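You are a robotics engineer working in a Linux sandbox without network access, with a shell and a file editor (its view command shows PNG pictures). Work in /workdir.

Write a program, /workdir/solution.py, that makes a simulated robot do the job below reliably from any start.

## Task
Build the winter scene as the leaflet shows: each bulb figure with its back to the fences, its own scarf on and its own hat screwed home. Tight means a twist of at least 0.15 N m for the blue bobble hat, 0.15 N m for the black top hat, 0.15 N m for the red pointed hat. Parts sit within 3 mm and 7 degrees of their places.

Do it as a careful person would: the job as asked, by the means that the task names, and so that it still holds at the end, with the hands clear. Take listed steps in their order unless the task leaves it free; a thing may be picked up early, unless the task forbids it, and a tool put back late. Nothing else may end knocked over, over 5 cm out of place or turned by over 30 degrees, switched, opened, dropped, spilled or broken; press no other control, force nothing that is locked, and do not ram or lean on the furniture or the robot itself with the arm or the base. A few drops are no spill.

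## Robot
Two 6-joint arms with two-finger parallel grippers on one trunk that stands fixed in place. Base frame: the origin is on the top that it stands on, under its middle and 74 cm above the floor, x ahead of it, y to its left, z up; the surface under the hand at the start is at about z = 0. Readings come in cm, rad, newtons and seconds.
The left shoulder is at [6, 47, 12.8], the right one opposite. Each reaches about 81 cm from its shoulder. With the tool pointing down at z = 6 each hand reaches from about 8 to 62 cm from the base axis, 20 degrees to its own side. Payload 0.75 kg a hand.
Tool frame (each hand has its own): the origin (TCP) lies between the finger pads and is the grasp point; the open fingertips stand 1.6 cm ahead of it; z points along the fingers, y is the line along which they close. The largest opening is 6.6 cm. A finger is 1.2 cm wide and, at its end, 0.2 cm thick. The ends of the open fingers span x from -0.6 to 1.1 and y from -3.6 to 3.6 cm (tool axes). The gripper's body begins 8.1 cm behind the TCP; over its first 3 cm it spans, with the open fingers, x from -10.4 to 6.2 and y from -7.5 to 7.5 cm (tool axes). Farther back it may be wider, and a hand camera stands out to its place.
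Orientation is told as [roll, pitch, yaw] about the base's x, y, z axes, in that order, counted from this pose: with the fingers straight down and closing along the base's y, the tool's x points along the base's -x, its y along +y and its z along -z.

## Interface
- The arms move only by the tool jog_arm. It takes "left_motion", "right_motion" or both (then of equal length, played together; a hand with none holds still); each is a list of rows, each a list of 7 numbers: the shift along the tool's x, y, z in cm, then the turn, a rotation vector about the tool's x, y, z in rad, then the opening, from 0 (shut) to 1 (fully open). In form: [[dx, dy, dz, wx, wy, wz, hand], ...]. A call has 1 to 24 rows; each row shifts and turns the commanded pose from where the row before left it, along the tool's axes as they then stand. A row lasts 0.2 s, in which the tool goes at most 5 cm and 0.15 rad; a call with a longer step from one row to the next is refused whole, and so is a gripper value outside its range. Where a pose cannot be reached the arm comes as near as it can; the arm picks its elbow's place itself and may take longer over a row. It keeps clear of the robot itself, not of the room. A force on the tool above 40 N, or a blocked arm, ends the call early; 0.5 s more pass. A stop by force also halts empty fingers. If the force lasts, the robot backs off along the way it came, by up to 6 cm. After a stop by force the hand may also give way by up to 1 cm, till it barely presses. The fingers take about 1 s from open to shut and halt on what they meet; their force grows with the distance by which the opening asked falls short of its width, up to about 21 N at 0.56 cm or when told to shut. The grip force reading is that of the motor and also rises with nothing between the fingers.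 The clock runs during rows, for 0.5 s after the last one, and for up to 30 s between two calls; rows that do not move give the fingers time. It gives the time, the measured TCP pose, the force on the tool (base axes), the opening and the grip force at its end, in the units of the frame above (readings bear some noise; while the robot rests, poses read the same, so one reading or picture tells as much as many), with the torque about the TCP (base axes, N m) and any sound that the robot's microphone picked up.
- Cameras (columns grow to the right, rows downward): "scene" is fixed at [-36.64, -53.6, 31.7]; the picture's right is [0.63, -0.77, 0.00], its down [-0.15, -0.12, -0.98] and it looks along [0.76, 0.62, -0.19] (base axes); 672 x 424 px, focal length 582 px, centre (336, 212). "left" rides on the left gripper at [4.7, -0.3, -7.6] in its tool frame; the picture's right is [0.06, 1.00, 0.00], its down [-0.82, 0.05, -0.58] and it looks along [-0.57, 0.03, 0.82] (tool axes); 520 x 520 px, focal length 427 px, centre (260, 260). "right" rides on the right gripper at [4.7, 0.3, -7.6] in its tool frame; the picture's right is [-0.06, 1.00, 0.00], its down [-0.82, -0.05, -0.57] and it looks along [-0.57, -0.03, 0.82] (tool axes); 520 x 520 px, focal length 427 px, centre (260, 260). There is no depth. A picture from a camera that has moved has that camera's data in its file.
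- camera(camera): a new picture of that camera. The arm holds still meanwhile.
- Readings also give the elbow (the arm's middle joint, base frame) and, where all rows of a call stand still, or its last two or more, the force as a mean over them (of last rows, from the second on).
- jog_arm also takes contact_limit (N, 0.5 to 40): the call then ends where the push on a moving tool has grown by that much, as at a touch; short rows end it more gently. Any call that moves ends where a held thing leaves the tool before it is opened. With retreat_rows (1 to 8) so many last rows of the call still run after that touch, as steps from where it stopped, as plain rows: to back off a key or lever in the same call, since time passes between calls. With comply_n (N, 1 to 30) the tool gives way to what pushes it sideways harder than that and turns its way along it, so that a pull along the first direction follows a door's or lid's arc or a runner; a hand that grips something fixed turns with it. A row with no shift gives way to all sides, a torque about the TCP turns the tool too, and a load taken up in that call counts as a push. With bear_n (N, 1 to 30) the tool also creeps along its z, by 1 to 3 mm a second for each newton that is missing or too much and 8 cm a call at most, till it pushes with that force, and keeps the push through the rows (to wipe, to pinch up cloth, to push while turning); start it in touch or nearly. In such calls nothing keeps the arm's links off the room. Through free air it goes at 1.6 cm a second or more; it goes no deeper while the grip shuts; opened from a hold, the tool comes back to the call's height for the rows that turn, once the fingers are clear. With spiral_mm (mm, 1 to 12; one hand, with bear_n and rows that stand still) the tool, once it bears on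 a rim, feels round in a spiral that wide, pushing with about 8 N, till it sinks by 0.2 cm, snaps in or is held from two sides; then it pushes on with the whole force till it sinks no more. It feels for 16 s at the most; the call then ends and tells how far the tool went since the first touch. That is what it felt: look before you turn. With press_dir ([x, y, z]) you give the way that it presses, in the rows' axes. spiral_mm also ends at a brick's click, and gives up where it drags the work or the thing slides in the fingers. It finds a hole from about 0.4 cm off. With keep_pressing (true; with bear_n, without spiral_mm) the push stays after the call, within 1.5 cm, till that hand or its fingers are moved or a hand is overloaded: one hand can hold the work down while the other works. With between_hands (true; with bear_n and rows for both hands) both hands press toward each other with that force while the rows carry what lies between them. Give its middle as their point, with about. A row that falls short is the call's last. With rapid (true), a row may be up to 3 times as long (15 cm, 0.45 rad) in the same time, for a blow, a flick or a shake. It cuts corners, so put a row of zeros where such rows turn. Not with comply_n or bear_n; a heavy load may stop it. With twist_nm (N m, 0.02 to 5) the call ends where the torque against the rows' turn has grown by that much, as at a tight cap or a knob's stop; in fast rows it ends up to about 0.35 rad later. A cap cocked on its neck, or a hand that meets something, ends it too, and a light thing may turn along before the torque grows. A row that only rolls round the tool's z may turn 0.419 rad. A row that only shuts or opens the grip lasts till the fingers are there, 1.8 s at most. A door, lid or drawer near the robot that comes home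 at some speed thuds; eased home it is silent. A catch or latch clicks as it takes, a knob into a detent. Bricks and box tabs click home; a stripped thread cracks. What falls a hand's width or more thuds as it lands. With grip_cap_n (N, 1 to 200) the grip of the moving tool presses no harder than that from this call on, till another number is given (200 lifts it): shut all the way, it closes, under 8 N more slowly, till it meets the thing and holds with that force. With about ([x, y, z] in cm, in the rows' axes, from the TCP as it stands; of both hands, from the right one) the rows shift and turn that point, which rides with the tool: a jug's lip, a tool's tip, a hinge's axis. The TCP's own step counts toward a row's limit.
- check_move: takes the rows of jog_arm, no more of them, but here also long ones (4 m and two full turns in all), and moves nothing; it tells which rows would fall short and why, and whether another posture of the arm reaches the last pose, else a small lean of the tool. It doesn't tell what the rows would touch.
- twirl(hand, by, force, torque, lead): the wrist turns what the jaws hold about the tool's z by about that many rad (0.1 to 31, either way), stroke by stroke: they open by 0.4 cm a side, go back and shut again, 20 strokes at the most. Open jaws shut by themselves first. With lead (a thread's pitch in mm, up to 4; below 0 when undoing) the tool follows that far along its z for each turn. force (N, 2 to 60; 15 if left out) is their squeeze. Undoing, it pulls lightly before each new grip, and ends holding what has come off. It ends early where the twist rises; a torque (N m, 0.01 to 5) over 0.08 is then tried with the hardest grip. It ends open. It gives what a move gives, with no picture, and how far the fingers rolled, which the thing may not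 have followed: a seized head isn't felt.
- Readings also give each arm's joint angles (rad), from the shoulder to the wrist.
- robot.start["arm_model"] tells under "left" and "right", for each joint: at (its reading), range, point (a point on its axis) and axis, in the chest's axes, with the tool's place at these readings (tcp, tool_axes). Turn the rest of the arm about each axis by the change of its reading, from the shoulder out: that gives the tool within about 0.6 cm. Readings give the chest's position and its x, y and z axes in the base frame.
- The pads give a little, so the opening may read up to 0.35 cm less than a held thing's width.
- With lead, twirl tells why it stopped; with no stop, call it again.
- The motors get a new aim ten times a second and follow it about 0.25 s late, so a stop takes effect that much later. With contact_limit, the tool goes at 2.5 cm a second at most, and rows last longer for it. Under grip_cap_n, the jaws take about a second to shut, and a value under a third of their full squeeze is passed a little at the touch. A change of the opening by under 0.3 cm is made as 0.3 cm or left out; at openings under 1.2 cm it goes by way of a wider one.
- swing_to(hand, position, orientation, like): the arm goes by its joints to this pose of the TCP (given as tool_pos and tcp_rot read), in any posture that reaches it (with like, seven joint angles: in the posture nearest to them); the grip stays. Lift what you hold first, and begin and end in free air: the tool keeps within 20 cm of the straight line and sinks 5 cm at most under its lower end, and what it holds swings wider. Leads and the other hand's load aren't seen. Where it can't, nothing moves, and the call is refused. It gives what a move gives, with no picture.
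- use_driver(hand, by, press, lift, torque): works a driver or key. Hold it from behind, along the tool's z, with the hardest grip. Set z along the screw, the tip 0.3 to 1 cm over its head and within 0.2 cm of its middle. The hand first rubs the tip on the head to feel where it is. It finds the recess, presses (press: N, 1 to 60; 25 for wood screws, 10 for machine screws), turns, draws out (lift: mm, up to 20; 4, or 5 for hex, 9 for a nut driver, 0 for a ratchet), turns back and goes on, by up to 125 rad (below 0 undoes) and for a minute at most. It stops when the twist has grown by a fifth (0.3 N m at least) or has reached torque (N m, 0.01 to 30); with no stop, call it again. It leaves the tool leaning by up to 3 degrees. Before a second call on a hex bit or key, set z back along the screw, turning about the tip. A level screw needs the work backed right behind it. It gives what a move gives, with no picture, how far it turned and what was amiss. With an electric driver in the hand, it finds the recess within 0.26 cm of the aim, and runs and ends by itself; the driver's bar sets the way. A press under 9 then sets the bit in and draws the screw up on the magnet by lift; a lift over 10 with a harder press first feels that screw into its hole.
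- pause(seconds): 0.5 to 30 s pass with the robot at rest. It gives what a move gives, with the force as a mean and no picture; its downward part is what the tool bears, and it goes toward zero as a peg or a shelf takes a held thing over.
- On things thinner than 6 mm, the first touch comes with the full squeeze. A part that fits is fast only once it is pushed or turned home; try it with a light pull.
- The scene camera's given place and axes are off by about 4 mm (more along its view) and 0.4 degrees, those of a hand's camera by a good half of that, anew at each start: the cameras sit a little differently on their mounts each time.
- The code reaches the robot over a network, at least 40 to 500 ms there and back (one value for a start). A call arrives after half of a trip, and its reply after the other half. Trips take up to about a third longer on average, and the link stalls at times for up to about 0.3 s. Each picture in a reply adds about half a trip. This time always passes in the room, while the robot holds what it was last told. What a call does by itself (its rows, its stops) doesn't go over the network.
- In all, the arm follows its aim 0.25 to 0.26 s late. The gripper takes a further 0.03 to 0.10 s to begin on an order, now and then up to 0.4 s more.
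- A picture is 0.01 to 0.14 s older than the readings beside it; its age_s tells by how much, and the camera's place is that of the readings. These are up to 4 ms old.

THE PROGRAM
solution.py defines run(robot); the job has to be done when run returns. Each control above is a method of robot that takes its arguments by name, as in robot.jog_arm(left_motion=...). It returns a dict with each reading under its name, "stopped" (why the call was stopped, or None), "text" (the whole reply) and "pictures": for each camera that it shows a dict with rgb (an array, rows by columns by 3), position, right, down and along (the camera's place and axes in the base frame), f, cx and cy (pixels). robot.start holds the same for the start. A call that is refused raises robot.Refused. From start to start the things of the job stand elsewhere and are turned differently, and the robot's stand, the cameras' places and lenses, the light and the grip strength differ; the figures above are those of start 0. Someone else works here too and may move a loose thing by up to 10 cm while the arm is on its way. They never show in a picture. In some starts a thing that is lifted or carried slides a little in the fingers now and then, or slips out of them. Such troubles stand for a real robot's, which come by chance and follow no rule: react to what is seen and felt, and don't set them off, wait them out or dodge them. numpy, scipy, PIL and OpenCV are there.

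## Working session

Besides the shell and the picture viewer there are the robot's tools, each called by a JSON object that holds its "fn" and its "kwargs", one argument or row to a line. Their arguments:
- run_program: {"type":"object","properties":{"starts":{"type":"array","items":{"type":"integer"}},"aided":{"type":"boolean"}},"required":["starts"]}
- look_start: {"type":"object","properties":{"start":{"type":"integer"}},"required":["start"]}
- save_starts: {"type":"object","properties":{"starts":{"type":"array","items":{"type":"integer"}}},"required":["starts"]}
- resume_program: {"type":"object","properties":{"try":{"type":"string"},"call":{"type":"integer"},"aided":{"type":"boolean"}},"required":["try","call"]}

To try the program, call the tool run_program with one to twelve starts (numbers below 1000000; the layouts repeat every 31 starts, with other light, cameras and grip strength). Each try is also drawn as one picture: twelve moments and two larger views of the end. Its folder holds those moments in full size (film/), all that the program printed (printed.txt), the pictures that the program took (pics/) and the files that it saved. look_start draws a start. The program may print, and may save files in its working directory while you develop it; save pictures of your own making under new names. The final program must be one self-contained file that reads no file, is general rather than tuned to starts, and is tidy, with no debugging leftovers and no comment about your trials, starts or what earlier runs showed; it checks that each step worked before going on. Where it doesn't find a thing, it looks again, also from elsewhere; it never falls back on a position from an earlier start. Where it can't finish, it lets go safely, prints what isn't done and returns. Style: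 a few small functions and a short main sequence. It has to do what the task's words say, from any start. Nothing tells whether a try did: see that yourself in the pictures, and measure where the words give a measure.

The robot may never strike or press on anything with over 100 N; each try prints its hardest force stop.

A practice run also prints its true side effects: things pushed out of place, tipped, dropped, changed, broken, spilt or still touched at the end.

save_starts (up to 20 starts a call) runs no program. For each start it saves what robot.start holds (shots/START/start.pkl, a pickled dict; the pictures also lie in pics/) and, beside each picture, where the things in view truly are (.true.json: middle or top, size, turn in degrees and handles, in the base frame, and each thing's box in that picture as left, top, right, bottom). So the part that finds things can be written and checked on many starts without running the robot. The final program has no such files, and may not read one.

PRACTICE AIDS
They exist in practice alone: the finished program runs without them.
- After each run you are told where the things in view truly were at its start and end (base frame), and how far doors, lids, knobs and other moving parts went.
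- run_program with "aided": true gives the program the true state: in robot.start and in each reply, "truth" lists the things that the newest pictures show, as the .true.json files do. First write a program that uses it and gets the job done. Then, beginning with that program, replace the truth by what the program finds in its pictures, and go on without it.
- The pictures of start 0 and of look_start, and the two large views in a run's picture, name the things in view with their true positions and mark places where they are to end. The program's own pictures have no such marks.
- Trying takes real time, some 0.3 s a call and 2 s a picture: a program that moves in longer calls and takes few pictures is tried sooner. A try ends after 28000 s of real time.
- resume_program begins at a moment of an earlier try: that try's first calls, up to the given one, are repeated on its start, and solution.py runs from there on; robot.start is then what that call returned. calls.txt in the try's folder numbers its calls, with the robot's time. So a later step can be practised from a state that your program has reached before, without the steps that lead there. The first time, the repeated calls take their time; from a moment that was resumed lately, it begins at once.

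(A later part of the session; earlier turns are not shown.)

```bash
cd /workdir && cat src/j_plan* src/z_main*
```

```text
# ---------------------------------------------------------------- planning

MEETINGS = np.array([pose(R, (x, 0, 29)) for x in (27, 35) for R in Rotation.random(900, random_state=0).as_matrix()])


@dataclass
class Move:
    """One hand takes a thing and brings it somewhere."""
    arm: Arm
    grip: np.ndarray  # the thing's pose in the tool's frame
    start: np.ndarray = None
    end: np.ndarray = None
    last: bool = False


def grips_of(thing, firm):
    """The grips in which the shut fingers touch the thing only where they pinch it, and a cost for each."""
    grips, costs = [], []
    pinches = [pinch for pinch in thing.pinches if pinch.firm == firm]
    for (rank, pinch), pitch in itertools.product(enumerate(pinches), np.arange(-140, 141, 10) * DEG):
        fingers = hand_pieces(inv(pinch.grip(0, pitch)), pinch.width + 0.4)
        if gap_between(fingers, [(thing.shape, np.eye(4))], 1) > 0:
            for turn in ANY_TURN if thing.shape.marks else (0,):
                grips.append(pinch.grip(turn * DEG, pitch))
                costs.append(abs(pitch) + 0.3 * rank)
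    return np.array(grips), np.array(costs)


def rise_for(thing):
    """How far above its place a thing is held before it goes in."""
    return thing.depth + (1.8 if thing.snug else 1.0)


def lift_for(thing):
    """How far a thing is lifted straight up from where it rests: from a figure, till it is clear of it."""
    return max(2.6, rise_for(thing) if thing.pose[2, 3] > 5 else 0)


class Holds:
    """The ways for an arm to hold a thing, in each of some grips, at any of some poses.

    For each it has three postures: at the pose, risen above it, and with the fingers drawn off.
    """

    def __init__(self, arm, thing, poses, grips, rise, obstacles, ease=1.0):
        self.arm, self.thing, self.poses, self.grips, self.obstacles, self.ease = arm, thing, poses, grips, obstacles, ease
        T = np.array(poses)[:, None] @ np.linalg.inv(grips)
        spans = [carry(grip, thing.shape.points) for grip in grips]
        back = np.array([shift(z=span[np.abs(span[:, 0]) < 2, 2].min(initial=0) - 2.4) for span in spans])
        leaning = arm.chain.solve(np.array([T @ back @ pose(rot_y(lean)) for lean in (0, 0.2, -0.2)]))
        first_easy = np.minimum(arm.chain.slack(leaning), 0.1).argmax(0)
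        off = np.take_along_axis(leaning, first_easy[None, ..., None], 0)[0]
        self.postures = np.stack([arm.chain.solve(T), arm.chain.solve(shift(z=rise) @ T), off], -2)
        slack = arm.chain.slack(self.postures).min(-1)
        bend = self.postures[..., 2].min(-1) - arm.chain.crook
        strains = (0.6 * np.arccos(np.clip(-T[..., 2, 2], -1, 1)) ** 2 + 4 * np.maximum(0.4 - slack, 0) ** 2
                   + 12 * np.maximum(0.65 - bend, 0) ** 2)
        easy = (slack > 0.025 + 0.035 * ease) & (np.ptp(self.postures, axis=-2).max(-1) < 0.9)
        self.strains, self.known = np.where(easy, strains, np.inf), {}

    def crowding(self, p, g, also=()):
        """A cost for how near the open hand comes to other things; infinite if it would touch."""
        at, _, off = self.postures[p, g]
        cost, obstacles = 0, [*self.obstacles, *also]
        for q in (at, (at + off) / 2, off):
            hand, *fingers, upper, fore = self.arm.pieces(q, self.thing.jaws_for(self.grips[g], self.poses[p]))[:5]
            tips = gap_between(fingers, obstacles, min(1.2, lowest(fingers) + 0.1))
            body = gap_between([hand, upper, fore], obstacles, min(3.0, lowest([hand])))
            if tips < 0.25 * self.ease - 0.1 or body < 0.5 * self.ease + 0.15:
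                return np.inf
            cost = max(cost, (1.2 - tips) ** 2 + 0.2 * (3 - body) ** 2)
        return cost

    def best(self, g=0):
        """For a grip: the least cost, and the index of the pose that has it."""
        if g not in self.known:
            self.known[g] = (np.inf, 0)
            for p in np.argsort(self.strains[:, g]):
                if not self.strains[p, g] < self.known[g][0] - 0.05:
                    break
                self.known[g] = min(self.known[g], (self.strains[p, g] + self.crowding(p, g), p))
        return self.known[g]

    def pose_for(self, g):
        return self.poses[self.best(g)[1]]


def postures_for(arm, thing, T, grip, rise=0.0):
    """The arm's postures that hold the thing at a pose, risen above it, and with the fingers drawn off."""
    return Holds(arm, thing, [T], [grip], rise, []).postures[0, 0]


def upright_at(spot):
    return [pose(rot_z(turn * DEG), (*spot[:2], 0)) for turn in ANY_TURN]


def rests(scene, thing, lying, count=12):
    """Ways to set the thing down on bare table within easy reach of one arm or both, each a list of poses."""
    radius = 1 + (thing.shape.radius if lying else length(thing.shape.half[:2]))
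    free = scene.ground.free_spots(radius)
    free = free[np.min([shape.distance(carry(inv(T), free + UP)) for shape, T in scene.around(thing)], 0) > radius]
    far = np.array([np.abs(length((free - arm.chain.shoulder)[:, :2]) - 42) for arm in scene.arms])
    costs = np.array([far.min(0) + 0.15 * length(free - thing.middle), far.max(0)]) + np.maximum(18 - free[:, 0], 0)
    for k in range(count if len(free) else 0):
        spot = free[costs[k % 2].argmin()]
        costs += 100 * (length(free - spot) < 6)
        for way in range(0, 360, 60) if lying and thing.tilts else ():
            yield [shift(*spot) @ T for T in resting(thing.shape, thing.tilts[-1:], (way,), (90, 270))]
        if not lying:
            yield upright_at(spot)


class Planner:
    """Finds ways to bring a thing to its place, where needed by way of the table or from hand to hand."""

    def __init__(self, scene, thing, ease, firm=True):
        self.scene, self.thing, self.ease, self.obstacles = scene, thing, ease, scene.around(thing)
        self.grips, self.costs = grips_of(thing, firm)
        self.lying, start = lean(thing.pose) > 45 * DEG, thing.pose
        if self.lying and thing.shape is not FENCE:  # a round thing's roll is counted from the top
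            start = start @ pose(rot_z(np.arctan2(start[2, 1], start[2, 0])))
        self.takes, self.puts = self.holds(thing.alike(start), lift_for(thing)), self.holds(thing.places(), rise_for(thing))

    def holds(self, poses, rise=2.6):
        return [Holds(arm, self.thing, poses, self.grips, rise, self.obstacles, self.ease) for arm in self.scene.arms]

    def move(self, takes, puts, limit):
        """The cheapest move of one hand that costs less than the limit, or None."""
        best = None
        for take, put in zip(takes, puts):
            least = self.costs + take.strains.min(0) + put.strains.min(0)
            for g in np.argsort(least):
                if not least[g] < limit - 0.1:
                    break
                cost = self.costs[g] + take.best(g)[0]
                if cost < limit and cost + put.best(g)[0] < limit:
                    limit = cost + put.best(g)[0]
                    best = Move(take.arm, self.grips[g], take.pose_for(g), put.pose_for(g), puts is self.puts)
        return best

    def direct(self, limit):
        face_unknown = self.thing.shape.marks and self.lying
        move = None if face_unknown else self.move(self.takes, self.puts, limit)
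        return move and [move]

    def goes_on(self, rest, limit):
        """Whether the thing can be taken from this pose to its place or, if it lies, at least be stood up."""
        takes = self.holds(self.thing.alike(rest))
        if lean(rest) > 45 * DEG and self.thing.stands and self.move(takes, self.holds(upright_at(rest[:2, 3])), limit):
            return True
        return bool(self.move(takes, self.puts, limit))

    def by_table(self, limit, lying=False, onward=None):
        """A move that sets the thing down where it can be taken anew, in the grips of this planner or of the onward one."""
        for ends in rests(self.scene, self.thing, lying) if (self.lying if lying else self.thing.stands) else ():
            move = self.move(self.takes, self.holds(ends), limit)
            if move and (onward or self).goes_on(move.end, limit):
                return [move]
        return None

    def meeting(self, giver, first, second):
        """A pose in the air at which the thing can go from this arm's grip to the other's, as each of them has it."""
        thing, taker = self.thing, self.scene.other(giver)
        for grip in thing.alike(second)[::1 + len(thing.fits) // 10]:
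            if gap_between(*(hand_pieces(inv(g), thing.jaws_for(g, MEETINGS[0])) for g in (first, grip)), 0.9) < 0.9:
                continue
            give, take = (Holds(arm, thing, MEETINGS, [g], 0, self.obstacles) for arm, g in ((giver, first), (taker, grip)))
            strains = (give.strains + take.strains)[:, 0]
            for p in np.argsort(strains)[:6]:
                if strains[p] + sum(a.crowding(p, 0, b.arm.pieces(b.postures[p, 0, 0], 2)[:5])
                                    for a, b in ((give, take), (take, give))) < 6:
                    return MEETINGS[p], MEETINGS[p] @ inv(grip) @ second
        return None

    def ends(self, all_holds):
        """Each way to take the thing or to put it in, as a move that stays where it is, with its cost."""
        last = all_holds is self.puts
        for holds, (g, grip) in itertools.product(all_holds, enumerate(self.grips)):
            yield holds.best(g)[0] + last * self.costs[g], Move(holds.arm, grip, holds.pose_for(g), holds.pose_for(g), last)

    def linked(self, moves):
        """Lets each of the moves end where the next one can take over; returns whether that is possible."""
        for give, take in itertools.pairwise(moves):
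            meeting = self.meeting(give.arm, give.grip, take.grip)
            if not meeting:
                return False
            give.end, take.start = meeting
        return True

    def by_hand(self, limit, onward=None):
        """Moves between which the thing goes to the other hand and, if need be, back; the later ones in the onward grips."""
        onward = onward or self
        pairs = () if self.thing.stands else itertools.product(self.ends(self.takes), onward.ends(onward.puts))
        options = sorted(((a + b, first, last) for (a, first), (b, last) in pairs if a + b < limit), key=lambda option: option[0])
        across = [[first, last] for _, first, last in options if first.arm is not last.arm]
        there_and_back = ([first, Move(self.scene.other(first.arm), grip), last]
                          for _, first, last in options if first.arm is last.arm for grip in onward.grips[np.argsort(onward.costs)])
        return next(filter(self.linked, [*across, *itertools.islice(there_and_back, 1500)]), None)


def plan_moves(scene, thing):
    """The next moves on the thing's way to its place."""
    for ease, limit in ((1, 5), (0.2, 7.5)):
        planner = Planner(scene, thing, ease)
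        moves = (planner.direct(limit - 1.3) or planner.by_table(limit - 1.3) or planner.direct(limit) or planner.by_table(limit)
                 or planner.by_hand(limit + 2) or planner.by_table(limit, lying=True))
        if not (moves or thing.pinches[-1].firm):
            makeshift = Planner(scene, thing, ease, False)
            moves = (makeshift.by_table(limit, False, planner) or makeshift.by_hand(limit + 2, planner)
                     or makeshift.by_table(limit, True, planner))
        if moves:
            return moves
    raise Trouble(f"there is no way to bring the {thing.name} to its place")


def plaque_slack(scene, T):
    """With the plaque at this pose: how easily the hats and fences are reached from straight above."""
    spots = [carry(T, (*pocket, 13.3)) for pocket in PLAQUE.POCKETS] + [carry(T, (x, 5, z)) for x in (-4.7, 4.7) for z in (7, 10)]
    slacks = []
    for arm in scene.arms:
        tools = [pose(hand_axes(np.arctan2(*(spot - arm.chain.shoulder)[1::-1])), spot) for spot in spots]
        slacks.append(arm.chain.slack(arm.chain.solve(np.array(tools))))
    return np.max(slacks, 0).min()


def better_plaque_pose(scene):
    """A free pose near the plaque's own at which the arms reach it well, or None if it lies well enough."""
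    def cost(T):
        step = step_between(scene.plaque.pose, T)
        return 0.004 * length(step[3:]) + 0.06 * length(step[:3]) - min(plaque_slack(scene, T), 0.12)

    if plaque_slack(scene, scene.plaque.pose) > 0.085:
        return None
    others = scene.around(scene.plaque)
    steps = [(x, y, turn) for x, y, turn in grid(np.arange(-4, 4.1, 0.5), np.arange(-4, 4.1, 0.5), (-18, -9, 0, 9, 18))
             if np.hypot(x, y) < 4.05]
    for T in sorted((scene.plaque.pose @ pose(rot_z(turn * DEG), (x, y, 0)) for x, y, turn in steps), key=cost):
        if cost(T) > cost(scene.plaque.pose) - 0.01:
            break
        way = step_between(scene.plaque.pose, T)
        gaps = [gap_between([(PLAQUE, nudged(scene.plaque.pose, share * way))], others, 1) for share in (0, 0.5, 1)]
        if min(gaps[1:]) >= min(gaps[0], 0.9):
            return T
    return None


# ---------------------------------------------------------------- main sequence

def persist(action, *arguments):
    """Does something, and up to twice more if it gives trouble, unless a held thing has been lost."""
    for _ in range(2):
        try:
            return action(*arguments)
        except Dropped:
            raise
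        except Trouble as trouble:
            print(f"Trying again: {trouble}.")
    return action(*arguments)


def bring(scene, thing):
    """Takes a thing to its place, or to where it can be taken better."""
    moves = plan_moves(scene, thing)
    final = moves[-1]
    spot = inv(thing.base.pose) @ final.end
    pick_up(scene, thing, moves[0])
    for give, take in itertools.pairwise(moves):
        persist(hand_over, scene, give, take)
        park(scene, give.arm)
    if final.last:
        persist(put_in, scene, final.arm, spot)
    else:
        set_down(scene, final.arm, final.end)


def bring_back(scene, hat):
    """Puts back a figure that has left its pocket with its hat on; meanwhile it is one thing with what it wears."""
    figure, z, crown = hat.base, hat.spot[2] - hat.sunk, hat.pinches[0]
    own, ring, T = (figure.shape, figure.pinches), next(t for t in scene.things if t.base is figure), hat.pose @ shift(z=-z)
    for thing in (figure, ring, hat):
        thing.lose()
    figure.pose, figure.shape, figure.pinches = T, figure.shape.topped(hat.shape, z), (Pinch(crown.point + z * UP, crown.width),)
    build(scene, [[figure]])
    if figure.placed:
        figure.shape, figure.pinches = own
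        ring.pose, hat.pose = ring.places()[0], hat.places()[0]


def retrieve(scene, hat):
    """Sees to a hat that was put on and is not in its place: it sits askew, has taken its figure along, or has come off."""
    figure = hat.base
    if hat.in_place(hat.pose, 10 * DEG):
        screw_home(scene, hat)
    elif inspect(scene, figure) and figure.in_place(figure.pose):
        hat.caught, hat.turned, hat.tight = False, 0.0, False
    else:
        bring_back(scene, hat)


def advance(scene, thing):
    """Brings a thing one move nearer to being done; returns whether it had to be touched."""
    locate(scene, thing)
    if thing.in_place(thing.pose):
        thing.settle()
        if thing.done:
            return False
        screw_home(scene, thing)
    elif thing.caught:
        retrieve(scene, thing)
    elif thing.in_place(thing.pose, 9 * DEG) and (thing.tries % 4 or scene.covered(thing)):
        set_upright(scene, thing)
    else:
        bring(scene, thing)
    return True


def free_hands(scene):
    """Sets down what the hands hold and draws both arms back."""
    for arm in scene.arms:
        with suppress(Trouble):
            if arm.load:
                put_away(scene, arm)
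    for arm in scene.arms:
        with suppress(Trouble):
            park(scene, arm)


def next_thing(steps):
    """Of the earliest step that is not finished, the part that has given the least trouble."""
    for step in steps:
        undone = [thing for thing in step if not thing.done]
        if undone:
            return min(undone, key=lambda thing: thing.troubles)
    return None


def build(scene, steps):
    """Works through the steps in their order, and looks the work over at the end and after any trouble."""
    touched = False
    while touched or next_thing(steps):
        thing = next_thing(steps)
        if not thing:
            persist(review, scene)
            touched = False
        elif thing.troubles > 5 or thing.tries > 14:
            return
        else:
            thing.tries += 1
            try:
                touched |= advance(scene, thing)
            except Trouble as trouble:
                print(f"Trying again: {trouble}.")
                thing.troubles += 1
                free_hands(scene)
                persist(review, scene)


def run(robot):
    scene = Scene(robot)
    try:
        persist(survey, scene)
        with suppress(Trouble):
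            persist(shift_plaque, scene)
        build(scene, scene.steps)
    except (Trouble, robot.Refused) as trouble:
        print(f"Stopped: {trouble}.")
    free_hands(scene)
    undone = [thing.name for thing in scene.things if not thing.done]
    print("Not done: " + ", ".join(undone) + "." if undone else "The winter scene is built.")
```

```bash
cd /workdir && cat src/l_hands* src/k_see*
```

```text
# ---------------------------------------------------------------- taking and placing

def draw_off(arm, thing, grip):
    """Opens the fingers and draws them off the thing; slowly, since it may cling to a pad."""
    arm.set_opening(thing.jaws_for(grip, arm.tool @ grip))
    glide(arm, arm.chain.tool(postures_for(arm, thing, arm.tool @ grip, grip)[2]), 0.3)


def let_go(arm):
    """Leaves the held thing where it is."""
    arm.relax()
    thing, arm.load = arm.load, None
    thing.pose, thing.face_seen = arm.tool @ arm.grip, False
    draw_off(arm, thing, arm.grip)


def approach(scene, arm, thing, start, grip, rise=0.0):
    """Brings the open fingers before a thing whose pose counts as start; returns that pose as the hand then sees it."""
    turn = inv(thing.pose) @ start
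    *later, off = postures_for(arm, thing, start, grip, rise)
    arm.set_opening(thing.jaws_for(grip, start))
    go_to(scene, arm, off, later)
    if thing is not scene.plaque:
        last_look(scene, arm, thing)
    return thing.pose @ turn


def take_hold(arm, thing, start, grip, legs=(0.4, 0.7, 1)):
    """Brings the fingers round the thing and shuts them; returns the grip that they then have."""
    T = start @ inv(grip)
    if ease_to(arm, T, legs):
        miss = step_between(arm.tool, T)
        arm.set_opening(0)
        if abs(arm.width - thing.width_in(grip)) < 0.45:
            return nudged(np.eye(4), miss * [0, 1, 0, 1, 0, 1]) @ grip
    draw_off(arm, thing, grip)
    raise Trouble(f"the fingers have missed the {thing.name}")


def grasp(scene, arm, thing, start, grip, rise=0.0):
    return take_hold(arm, thing, approach(scene, arm, thing, start, grip, rise), grip)


def pick_up(scene, thing, move):
    arm, lift = move.arm, lift_for(thing)
    arm.grip, arm.load = grasp(scene, arm, thing, move.start, move.grip, lift), thing
    glide(arm, shift(z=lift) @ arm.tool, 0.6)


def hand_over(scene, give, take):
    """Passes the held thing from one hand to the other."""
    giver, taker, thing = give.arm, take.arm, give.arm.load
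    go_to(scene, giver, giver.chain.solve(give.end @ inv(give.grip)))
    sight_load(scene, giver)
    ease_to(giver, give.end @ inv(giver.grip), (1, 1))
    thing.pose = giver.tool @ giver.grip
    grip = grasp(scene, taker, thing, thing.pose @ inv(give.end) @ take.start, take.grip)
    let_go(giver)
    taker.grip, taker.load = grip, thing
    taker.check_load()


def height_over(arm, place):
    return (arm.tool @ arm.grip)[2, 3] - place[2, 3]


def line_up(arm, goal, within):
    """Lowers the held thing through the air, over and over, until it comes to rest this near the goal.

    Sticky joints land a little differently each time; after a steady descent they go on straight.
    """
    outward = unit((goal[:3, 3] - arm.chain.shoulder) * [1, 1, 0])
    sideways, stick = np.cross(UP, outward), FRICTION_LAG[0] * length(goal[:3, 3] - arm.chain.shoulder)
    for attempt in range(14):
        here = arm.tool @ arm.grip
        miss, turn = goal[:3, 3] - here[:3, 3], rot_vector(goal[:3, :3] @ here[:3, :3].T)
        askew = length(turn * [1, 1, 1.6]) > 0.9 * DEG + within / 10
        if attempt and length(miss * [1, 1, 0.35]) < within * (1 + attempt / 12) and not askew:
            return
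        if askew:
            turned = pose(rot(turn) @ arm.aim[:3, :3], arm.aim[:3, 3] + np.cross(turn, arm.tool[:3, 3] - here[:3, 3]) + UP)
            arm.jog(arm.steps_through([arm.motors.solve(turned)], 1))
        swing = not attempt or askew or abs(miss @ sideways) > 0.6 * within
        miss = miss * (1 if attempt < 2 else 0.7) - (0 if swing else (miss @ sideways) * sideways) - askew * UP
        rows = zip((1.2, 1.5, 1.5, 1.5, 1.25, 1, 0.75, 0.5, 0.25, 0), (0, -2, -2, -0.5, 1, 1, 0, 0, 0, 0))
        if not arm.slide([miss + up * UP + swing * side * stick * sideways for up, side in rows]):
            raise Trouble(f"the {arm.side} arm does not bring the {arm.load.name} over its place")


def sink(arm, depth, slack):
    """Lowers the tool in small steps; returns whether it went down this far without being held up."""
    top = arm.tool[2, 3]
    for asked in itertools.count(0.2, 0.2):
        arm.slide([-0.1 * UP, -0.2 * UP])
        gone = top - arm.tool[2, 3]
        if gone > depth or asked - gone > slack:
            return gone > depth


def press_home(arm, place):
    """Lowers the held thing till it bears lightly on something; returns whether it has got to the place."""
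    sink(arm, height_over(arm, place) + 0.4, 0.5)
    return height_over(arm, place) < (0.75 if arm.load.thread else 0.3)


def enter(arm, place, attempt):
    """Takes the held thing from over its place into the mouth of it; returns whether it has gone in."""
    thing = arm.load
    if not (thing.snug or thing.thread):
        return ease_to(arm, place @ shift(z=thing.depth + 0.3) @ inv(arm.grip), (1,)) and \
            ease_to(arm, place @ shift(z=1.5) @ inv(arm.grip))
    aside = 0.04 * max(attempt - 1, 0) ** 0.5 * rot_z(2.4 * attempt)[:, 0]
    line_up(arm, place @ shift(*aside[:2], thing.depth + 0.3), 0.045 if thing.snug else 0.08)
    return sink(arm, height_over(arm, place) - thing.depth + 0.3, 0.45)


def put_in(scene, arm, spot):
    """Puts the held thing into its place, given in its base's frame; where it is held up, it is raised and measured again."""
    thing, rise = arm.load, rise_for(arm.load)
    follow_plaque(scene)
    at, over, off = postures_for(arm, thing, thing.base.pose @ spot, arm.grip, rise)
    go_to(scene, arm, over, (at, off))
    for attempt in range(10):
        ease_to(arm, thing.base.pose @ spot @ shift(z=thing.depth + 0.6 * (rise - thing.depth)) @ inv(arm.grip), (1,))
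        sight_load(scene, arm, thing.base)
        place = thing.base.pose @ spot
        if enter(arm, place, attempt) and press_home(arm, place):
            let_go(arm)
            thing.pose, thing.caught = place, thing.thread > 0
            return
        way = rise - height_over(arm, place) + 0.5
        arm.slide([UP * height for height in np.linspace(0, way, 5)[1:]])
    raise Trouble(f"the {thing.name} does not go into its place")


def set_upright(scene, thing):
    """Rights a part that leans in its place, without lifting it out."""
    move = plan_moves(scene, thing)[0]
    arm = move.arm
    arm.grip, arm.load = grasp(scene, arm, thing, move.start, move.grip), thing
    ease_to(arm, thing.nearest_place(move.start) @ inv(arm.grip), (1, 1))
    let_go(arm)


def set_down(scene, arm, rest):
    """Sets the held thing down on the table."""
    at, over, off = postures_for(arm, arm.load, rest, arm.grip, 2.6)
    go_to(scene, arm, over, (at, off))
    with suppress(Unseen):
        sight_load(scene, arm)
    rest = rest @ pose(rot_z(heading(inv(rest) @ arm.tool @ arm.grip)))
    if not ease_to(arm, shift(z=0.4) @ rest @ inv(arm.grip), (0.5, 1)):
        raise Trouble(f"the {arm.load.name} does not get down to the table")
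    press_home(arm, rest)
    let_go(arm)


def put_away(scene, arm):
    """Sets down what the arm holds wherever there is room for it, or else where it is."""
    thing = arm.load
    thing.pose = arm.tool @ arm.grip
    ways = (Holds(arm, thing, ends, [arm.grip], 2.6, scene.around(thing), 0.2)
            for lying in (not thing.stands, thing.stands) for ends in rests(scene, thing, lying))
    for holds in itertools.islice((holds for holds in ways if holds.best()[0] < np.inf), 3):
        with suppress(Trouble):
            set_down(scene, arm, holds.pose_for(0))
        if not arm.load:
            return
    sink(arm, 30, 0.8)
    let_go(arm)


def shift_plaque(scene):
    """Where the arms reach the plaque badly, slides it a little, pinched at the front of its middle pocket."""
    follow_plaque(scene)
    plaque, goal = scene.plaque, better_plaque_pose(scene)
    if goal is None:
        return
    grips = [plaque.pinches[0].grip(turn, pitch) for turn, pitch in grid((0, 180), (0, -20, 20)) * DEG]
    holds = [[Holds(arm, plaque, [T], grips, 0, scene.around(plaque)) for T in (plaque.pose, goal)] for arm in scene.arms]
    cost, arm, grip = min(((here.best(g)[0] + there.best(g)[0], here.arm, grip) for here, there in holds
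                           for g, grip in enumerate(grips)), key=lambda option: option[0])
    if cost < np.inf:
        grip = grasp(scene, arm, plaque, plaque.pose, grip)
        for _ in range(2):
            glide(arm, goal @ inv(grip), 0.4, still=1)
            arm.learn()
        arm.forget_aim()
        arm.jog([np.zeros(6)])
        plaque.pose = flattened(arm.tool @ grip)
        draw_off(arm, plaque, grip)


# ---------------------------------------------------------------- screwing

SCREWING, STROKE = Pinch((0, 0, 1.75), 3.35), 1.92
SEATED, TIGHT = 0.09, 0.21  # N m; the fingers would slip round a hat, and lever it aside, at about 0.33


def screwing_hold(scene, hat):
    """The arm and the grip with which the hat is best turned from straight above, through a whole stroke."""
    options, place = [], shift(*hat.places()[0][:3, 3])
    for arm in scene.arms:
        outward = np.arctan2(*(hat.middle - arm.chain.shoulder)[1::-1])
        grips = [SCREWING.grip(outward + share * STROKE) for share in (0.5, 0.25, 0, -0.25, -0.5)]
        holds = Holds(arm, hat, [place], grips, hat.sunk - hat.thread, scene.around(hat), 0)
        options.append((max(holds.best(g)[0] for g in range(len(grips))), arm, grips[0]))
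    cost, arm, grip = min(options, key=lambda option: option[0])
    if cost == np.inf:
        raise Trouble(f"no hand reaches the {hat.name} from above")
    return arm, grip


def stroke(arm, hat, grip, angle, twist):
    """Takes the hat anew, turns it by the angle and lets go; returns whether the twist has ended the stroke early."""
    start = pose(rot_z(-STROKE * (angle < 0)), hat.pose[:3, 3])
    back = step_between(arm.tool, start @ inv(grip))
    arm.jog([back * [0, 0, 0.125, 0, 0, 0]] * 8)
    take_hold(arm, hat, start, grip, (1, 1) if length(back[3:]) < 1 else (0.4, 0.7, 1))
    before, sunk = arm.tool, hat.sunk
    arm.jog([np.array([0, 0, 1, 0, 0, PITCH]) * angle / 24] * 24, twist_nm=twist)
    held_fast = "torque" in (arm.link.reply["stopped"] or "")
    hat.turned += step_between(before, arm.tool)[2]
    hat.pose = shift(z=sunk - hat.sunk) @ hat.pose
    if arm.width < 0.8 * SCREWING.width:
        arm.slide([UP * height for height in np.linspace(0.5, 7, 14)])
        raise Trouble(f"the fingers have slipped off the {hat.name}")
    if held_fast or twist > SEATED:  # a fingertip that has dug in would take the hat along, but it slips out sideways
        arm.set_opening(arm.width + 0.6)
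        arm.jog([np.array([0, 0, -0.05 * np.sign(angle), 0, 0, 0])] * 7)
    arm.set_opening(hat.jaws_for(grip, hat.pose))
    return held_fast


def screw_home(scene, hat):
    """Screws the hat on, quickly down to its seat and then slowly till it is tight. One that jams early is undone."""
    arm, grip = screwing_hold(scene, hat)
    approach(scene, arm, hat, shift(*hat.pose[:3, 3]), grip)
    whole, fast = hat.thread / PITCH, False
    while not fast and hat.turned < 2 * whole:
        fast = stroke(arm, hat, grip, STROKE, SEATED) and stroke(arm, hat, grip, 0.65, TIGHT)
    hat.placed, hat.tight = False, fast and hat.turned > 0.8 * whole
    for _ in range(0 if hat.tight else 1 + int(min(hat.turned, whole) / STROKE)):
        stroke(arm, hat, grip, -STROKE, 2 * TIGHT)
    draw_off(arm, hat, grip)
    if not hat.tight:
        hat.turned = 0.0
        raise Trouble(f"the {hat.name} has not taken its thread")


# ---------------------------------------------------------------- looking about

PLAQUE_GUESSES = ((32, 5, 0), (28, -10, 0), (28, 20, 0))
TABLE_POINTS = ((26, -12), (26, -32), (46, -32), (46, -12), (44, 6), (24, 6), (26, 26), (26, 46), (48, 46), (48, 26))


def calibrate_arms(scene):
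    """Finds the plaque and, from its looks from many sides, the errors of both arms. Returns the views."""
    plaque, sightings, views, odd = scene.plaque, [], [], False
    for k in range(48):
        wanting = [arm for arm in scene.arms if sum(view.arm is arm for view, *_ in sightings) < 8]
        if not wanting:
            break
        arm, own = wanting[0], [view for view in views if view.arm is wanting[0]]
        if not views or views[-1].arm is not arm:
            park(scene, scene.other(arm))
        target, distances = (PLAQUE_GUESSES[k % 3], (38,)) if plaque.pose is None else (plaque.pose[:3, 3], (32, 38))
        view = look(scene, arm, target, distances, (65, 50, 75)[k % 3] * DEG, own, [plaque])
        views += [view] if view else []
        fit = view and sight_plaque(view, plaque.pose)
        if fit:
            sightings.append((view, inv(view.pose) @ fit.pose, fit.information))
            plaque.pose, misses = calibrate(scene.arms, sightings, fit.pose)
            if misses.max() > 15:  # once, the sighting is bad; twice running, the plaque has been moved
                sightings = sightings[-1:] if odd else sightings[:-1]
                plaque.pose, _ = calibrate(scene.arms, sightings, plaque.pose)
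            odd = misses.max() > 15 and not odd
    else:
        raise Trouble("the plaque is not found")
    for view in views:
        view.place()
    for arm in scene.arms:
        arm.table_colour = table_colour([view for view, *_ in sightings if view.arm is arm], plaque.pose)
    return views


def look_at(scene, points, distances, slope, earlier=(), without=(), floor=13.0):
    """A list with a picture of the points by an empty hand: the nearer one, till it has had its turns."""
    def cost(arm):
        return length(arm.chain.shoulder - np.atleast_2d(points)[0]) + 25 * max(sum(view.arm is arm for view in earlier) - 2, 0)

    for arm in sorted(scene.arms, key=cost):
        mate = scene.other(arm)
        for make_way in () if arm.load else (False,) if mate.load else (False, True):
            if make_way:
                park(scene, mate)
            view = look(scene, arm, points, distances, slope * DEG, earlier, without, floor)
            if view:
                return [view]
    return []


def look_over(scene, spots):
    """Two pictures of each of these spots on the table."""
    views = []
    for x, y in spots:
        first = look_at(scene, (x, y, 3), (34, 40), 70, (), scene.things)
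        views += first + look_at(scene, (x, y, 3), (34, 40), 50, first, scene.things)
    return views


def find_in(scene, thing, views, near):
    """Finds the thing in the views, first near a point and then anywhere; returns whether it is found."""
    fit = find(thing, views, scene.pieces(), near, 18)
    if fit.merit < SURE + 0.05:
        fit = max(fit, find(thing, views, scene.pieces()), key=lambda fit: fit.merit)
    return thing.adopt(fit)


def survey(scene):
    """Looks over the whole table and finds what is on it, the most striking things first."""
    views = calibrate_arms(scene) + look_over(scene, TABLE_POINTS)
    views += [view for y in (-8, 18) for view in look_at(scene, (58, y, 8), (46,), 35)]
    (penguin, snowman, elf), scarves, (bobble_hat, top_hat, pointed_hat), fences, trees = scene.steps
    scene.ground, scene.furniture = Ground(views), []
    found = [thing.middle for thing in scarves if thing.adopt(find(thing, views, scene.pieces()))]
    scene.furniture = scene.ground.furniture(views, np.median(found or [(30, -20, 0)], 0))
    for thing in (bobble_hat, pointed_hat, *trees, elf, snowman, penguin, top_hat, *fences):
        _, board_pose = scene.furniture[0 if thing.snug else 1]
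        find_in(scene, thing, views, board_pose[:3, 3])


def follow_plaque(scene):
    """Looks whether the plaque has been moved; a new place is believed once a second picture bears it out."""
    plaque, others, views, places = scene.plaque, scene.pieces([scene.plaque]), [], [scene.plaque.pose]
    for _ in range(8):
        for view in look_at(scene, carry(places[-1], PLAQUE.rim[::12] + 0.2 * UP), (38, 45), 65, views, [plaque]):
            for T in places:
                fit = fit_outline(PLAQUE, T, [view], doubt(0.02, 0.4, 0.004, 0.1), others, (9, 7, 5, 4, 3, 2, 2))
                if fit.good(18, 0.75) and length(carry(fit.pose, PLAQUE.rim) - carry(T, PLAQUE.rim)).max() < 0.5:
                    scene.move_base(plaque, T)
                    return
            fit = sight_plaque(view, plaque.pose, others)
            if fit:
                places.append(fit_outline(PLAQUE, flattened(fit.pose), [view], doubt(0.05, 1, 0.0005, 0.01), others).pose)
            views.append(view)
    raise Trouble("the plaque is not seen")


def inspect(scene, thing):
    """Looks closely at a thing, at a figure till its face shows; returns whether it is about where it was thought to be."""
    views, others, there = [], scene.pieces([thing]), False
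    for count in range(1, 7):
        points = carry(thing.pose, thing.shape.points[::len(thing.shape.points) // 10])
        views += look_at(scene, points, (24, 30, 37), 45, views, [thing, thing.base, *scene.riders(thing)])
        if count > 1 and views:
            fit = find_near(thing, views, others)
            if fit.merit < SURE + 0.2 and thing.middle[2] < 7:
                fit = max(fit, find(thing, views, others, thing.middle, 3.5), key=lambda fit: fit.merit)
            there = thing.adopt(fit)
            faceless = thing.shape.marks and lean(thing.pose) < 45 * DEG and not thing.face_seen
            if (fit.merit > SURE or count > 3) and not (there and faceless):
                break
    return there


def locate(scene, thing):
    """Makes sure where a thing is; one that is gone is sought near where it was, then all over the table."""
    if thing.pose is not None and inspect(scene, thing):
        return
    thing.lose()
    for near in (None,) if thing.last_seen is None else (thing.last_seen, None):
        views = look_over(scene, TABLE_POINTS if near is None else near[:2] + grid((-5, 5), (-5, 5)))
        if thing.adopt(find(thing, views, scene.pieces(), near, 16)) and inspect(scene, thing):
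            return
        thing.lose()
    raise Trouble(f"the {thing.name} is not found")


def last_look(scene, arm, thing):
    """Corrects the thing's pose by what the hand sees that is about to take it. One picture tells nothing of distance."""
    view, others = scene.picture(arm), scene.pieces([thing])
    across = axes_along(thing.middle - view.eye)[:, :2]
    guesses = [shift(*across @ step) @ thing.pose for step in grid(*[(0, -0.45, 0.45)] * 2)]
    fits = [fit_outline(thing.shape, T, [view], doubt(0.01, 0.1), others, (12, 8, 5, 3)) for T in guesses]
    masked = masks_for(thing, thing.pose, [view], others)
    for fit in fits:
        fit.likeness = likeness(thing.shape, fit.pose[None], masked)[0]
    moves = [(carry(fit.pose, thing.shape.middle) - thing.middle) @ across for fit in fits]
    fit, move = max(zip(fits, moves), key=lambda pair: pair[0].support + pair[0].likeness - 0.3 * pair[1] @ pair[1])
    if fit.likeness < 0.05 and fit.support < 0.4:
        raise Trouble(f"the {thing.name} is no longer where it was")
    thing.pose = shift(*across @ move) @ thing.pose
    return fit


def lined_up(scene, base, views, others, focus):
    """Finds where the plaque or a figure now stands, and returns the views corrected so that each has it just there."""
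    upright = doubt(0.02, 0.3, 0.0005, 0.01) if base is scene.plaque else doubt(0.01, 0.15, 0.004, 0.02)
    fit = fit_outline(base.shape, base.pose, views, upright, others, (9, 7, 5, 3, 3))
    if not fit.good(30, 0.3):
        raise Trouble(f"the {base.name} is no longer where it was")
    scene.move_base(base, fit.pose)
    fits = [fit_outline(base.shape, base.pose, [view], doubt(0.25 * DEG, 0.1), others, (5, 3, 2, 2), focus=focus) for view in views]
    return [view.moved(base.pose @ inv(fit.pose)) for view, fit in zip(views, fits)]


def fit_load(arm, views, others, turn, move):
    """The fit of what the arm holds, which may have slid by about this much; it is truest at the tips."""
    shape, guess = arm.load.shape, arm.tool @ arm.grip
    masked = [(view, view.unexplained(view.robot[1:3])) for view in views]
    fit = max((fit_outline(shape, guess, views, doubt(2 * turn, 2 * move), others, (9, 7, 5, 4, 3, 2), start)
               for start in poses_near(shape, guess, masked, turn, move)), key=lambda fit: fit.count)
    fit.pose = fit_outline(shape, fit.pose, views, doubt(0.15, 0.3, 0.004), others, (4, 3, 2, 2),
                           focus=carry(fit.pose, arm.load.tips)).pose
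    return fit


def sight_load(scene, arm, base=None):
    """Measures how the held thing lies in the fingers, as seen against the base that it is to go into or onto."""
    thing, T, views = arm.load, arm.tool @ arm.grip, []
    points = np.r_[carry(T, thing.shape.points[::len(thing.shape.points) // 12]), [T[:3, 3] - UP] * 6]
    for turn, move in ((0.1, 0.4), (0.3, 1.0)):
        for _ in range(2):
            views += look_at(scene, points, (19, 24, 30, 38), 28, views, [thing, base], 7.5)
        arm.check_load()
        seen = views + [scene.picture(arm)]
        if base:
            seen = lined_up(scene, base, seen, scene.pieces([scene.plaque, base]) + [(thing.shape, T)], carry(T, thing.tips) - UP)
        seen = [view.moved(arm.tool @ inv(view.tools[arm])) for view in seen]
        fit = fit_load(arm, seen, scene.pieces([scene.plaque]), turn, move)
        if fit.good(50, 0.38):
            arm.grip = inv(arm.tool) @ fit.pose
            return
    raise Unseen(f"the {thing.name} is not seen well in the fingers")


def review(scene):
    """Looks over what has been placed; what is in doubt no longer counts as placed."""
    follow_plaque(scene)
    views = []
    for x in (-8, 8, -8, 8):
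        views += look_at(scene, carry(scene.plaque.pose, (x, 0, 7)), (32, 38), 45, views, scene.things)
    for thing in scene.things:
        if thing.placed:
            thing.settle()
    for thing in scene.things:
        if thing.placed and not scene.covered(thing):
            fit = find_near(thing, views, scene.pieces([thing]))
            thing.placed = fit.merit > SURE and thing.in_place(fit.pose)
```

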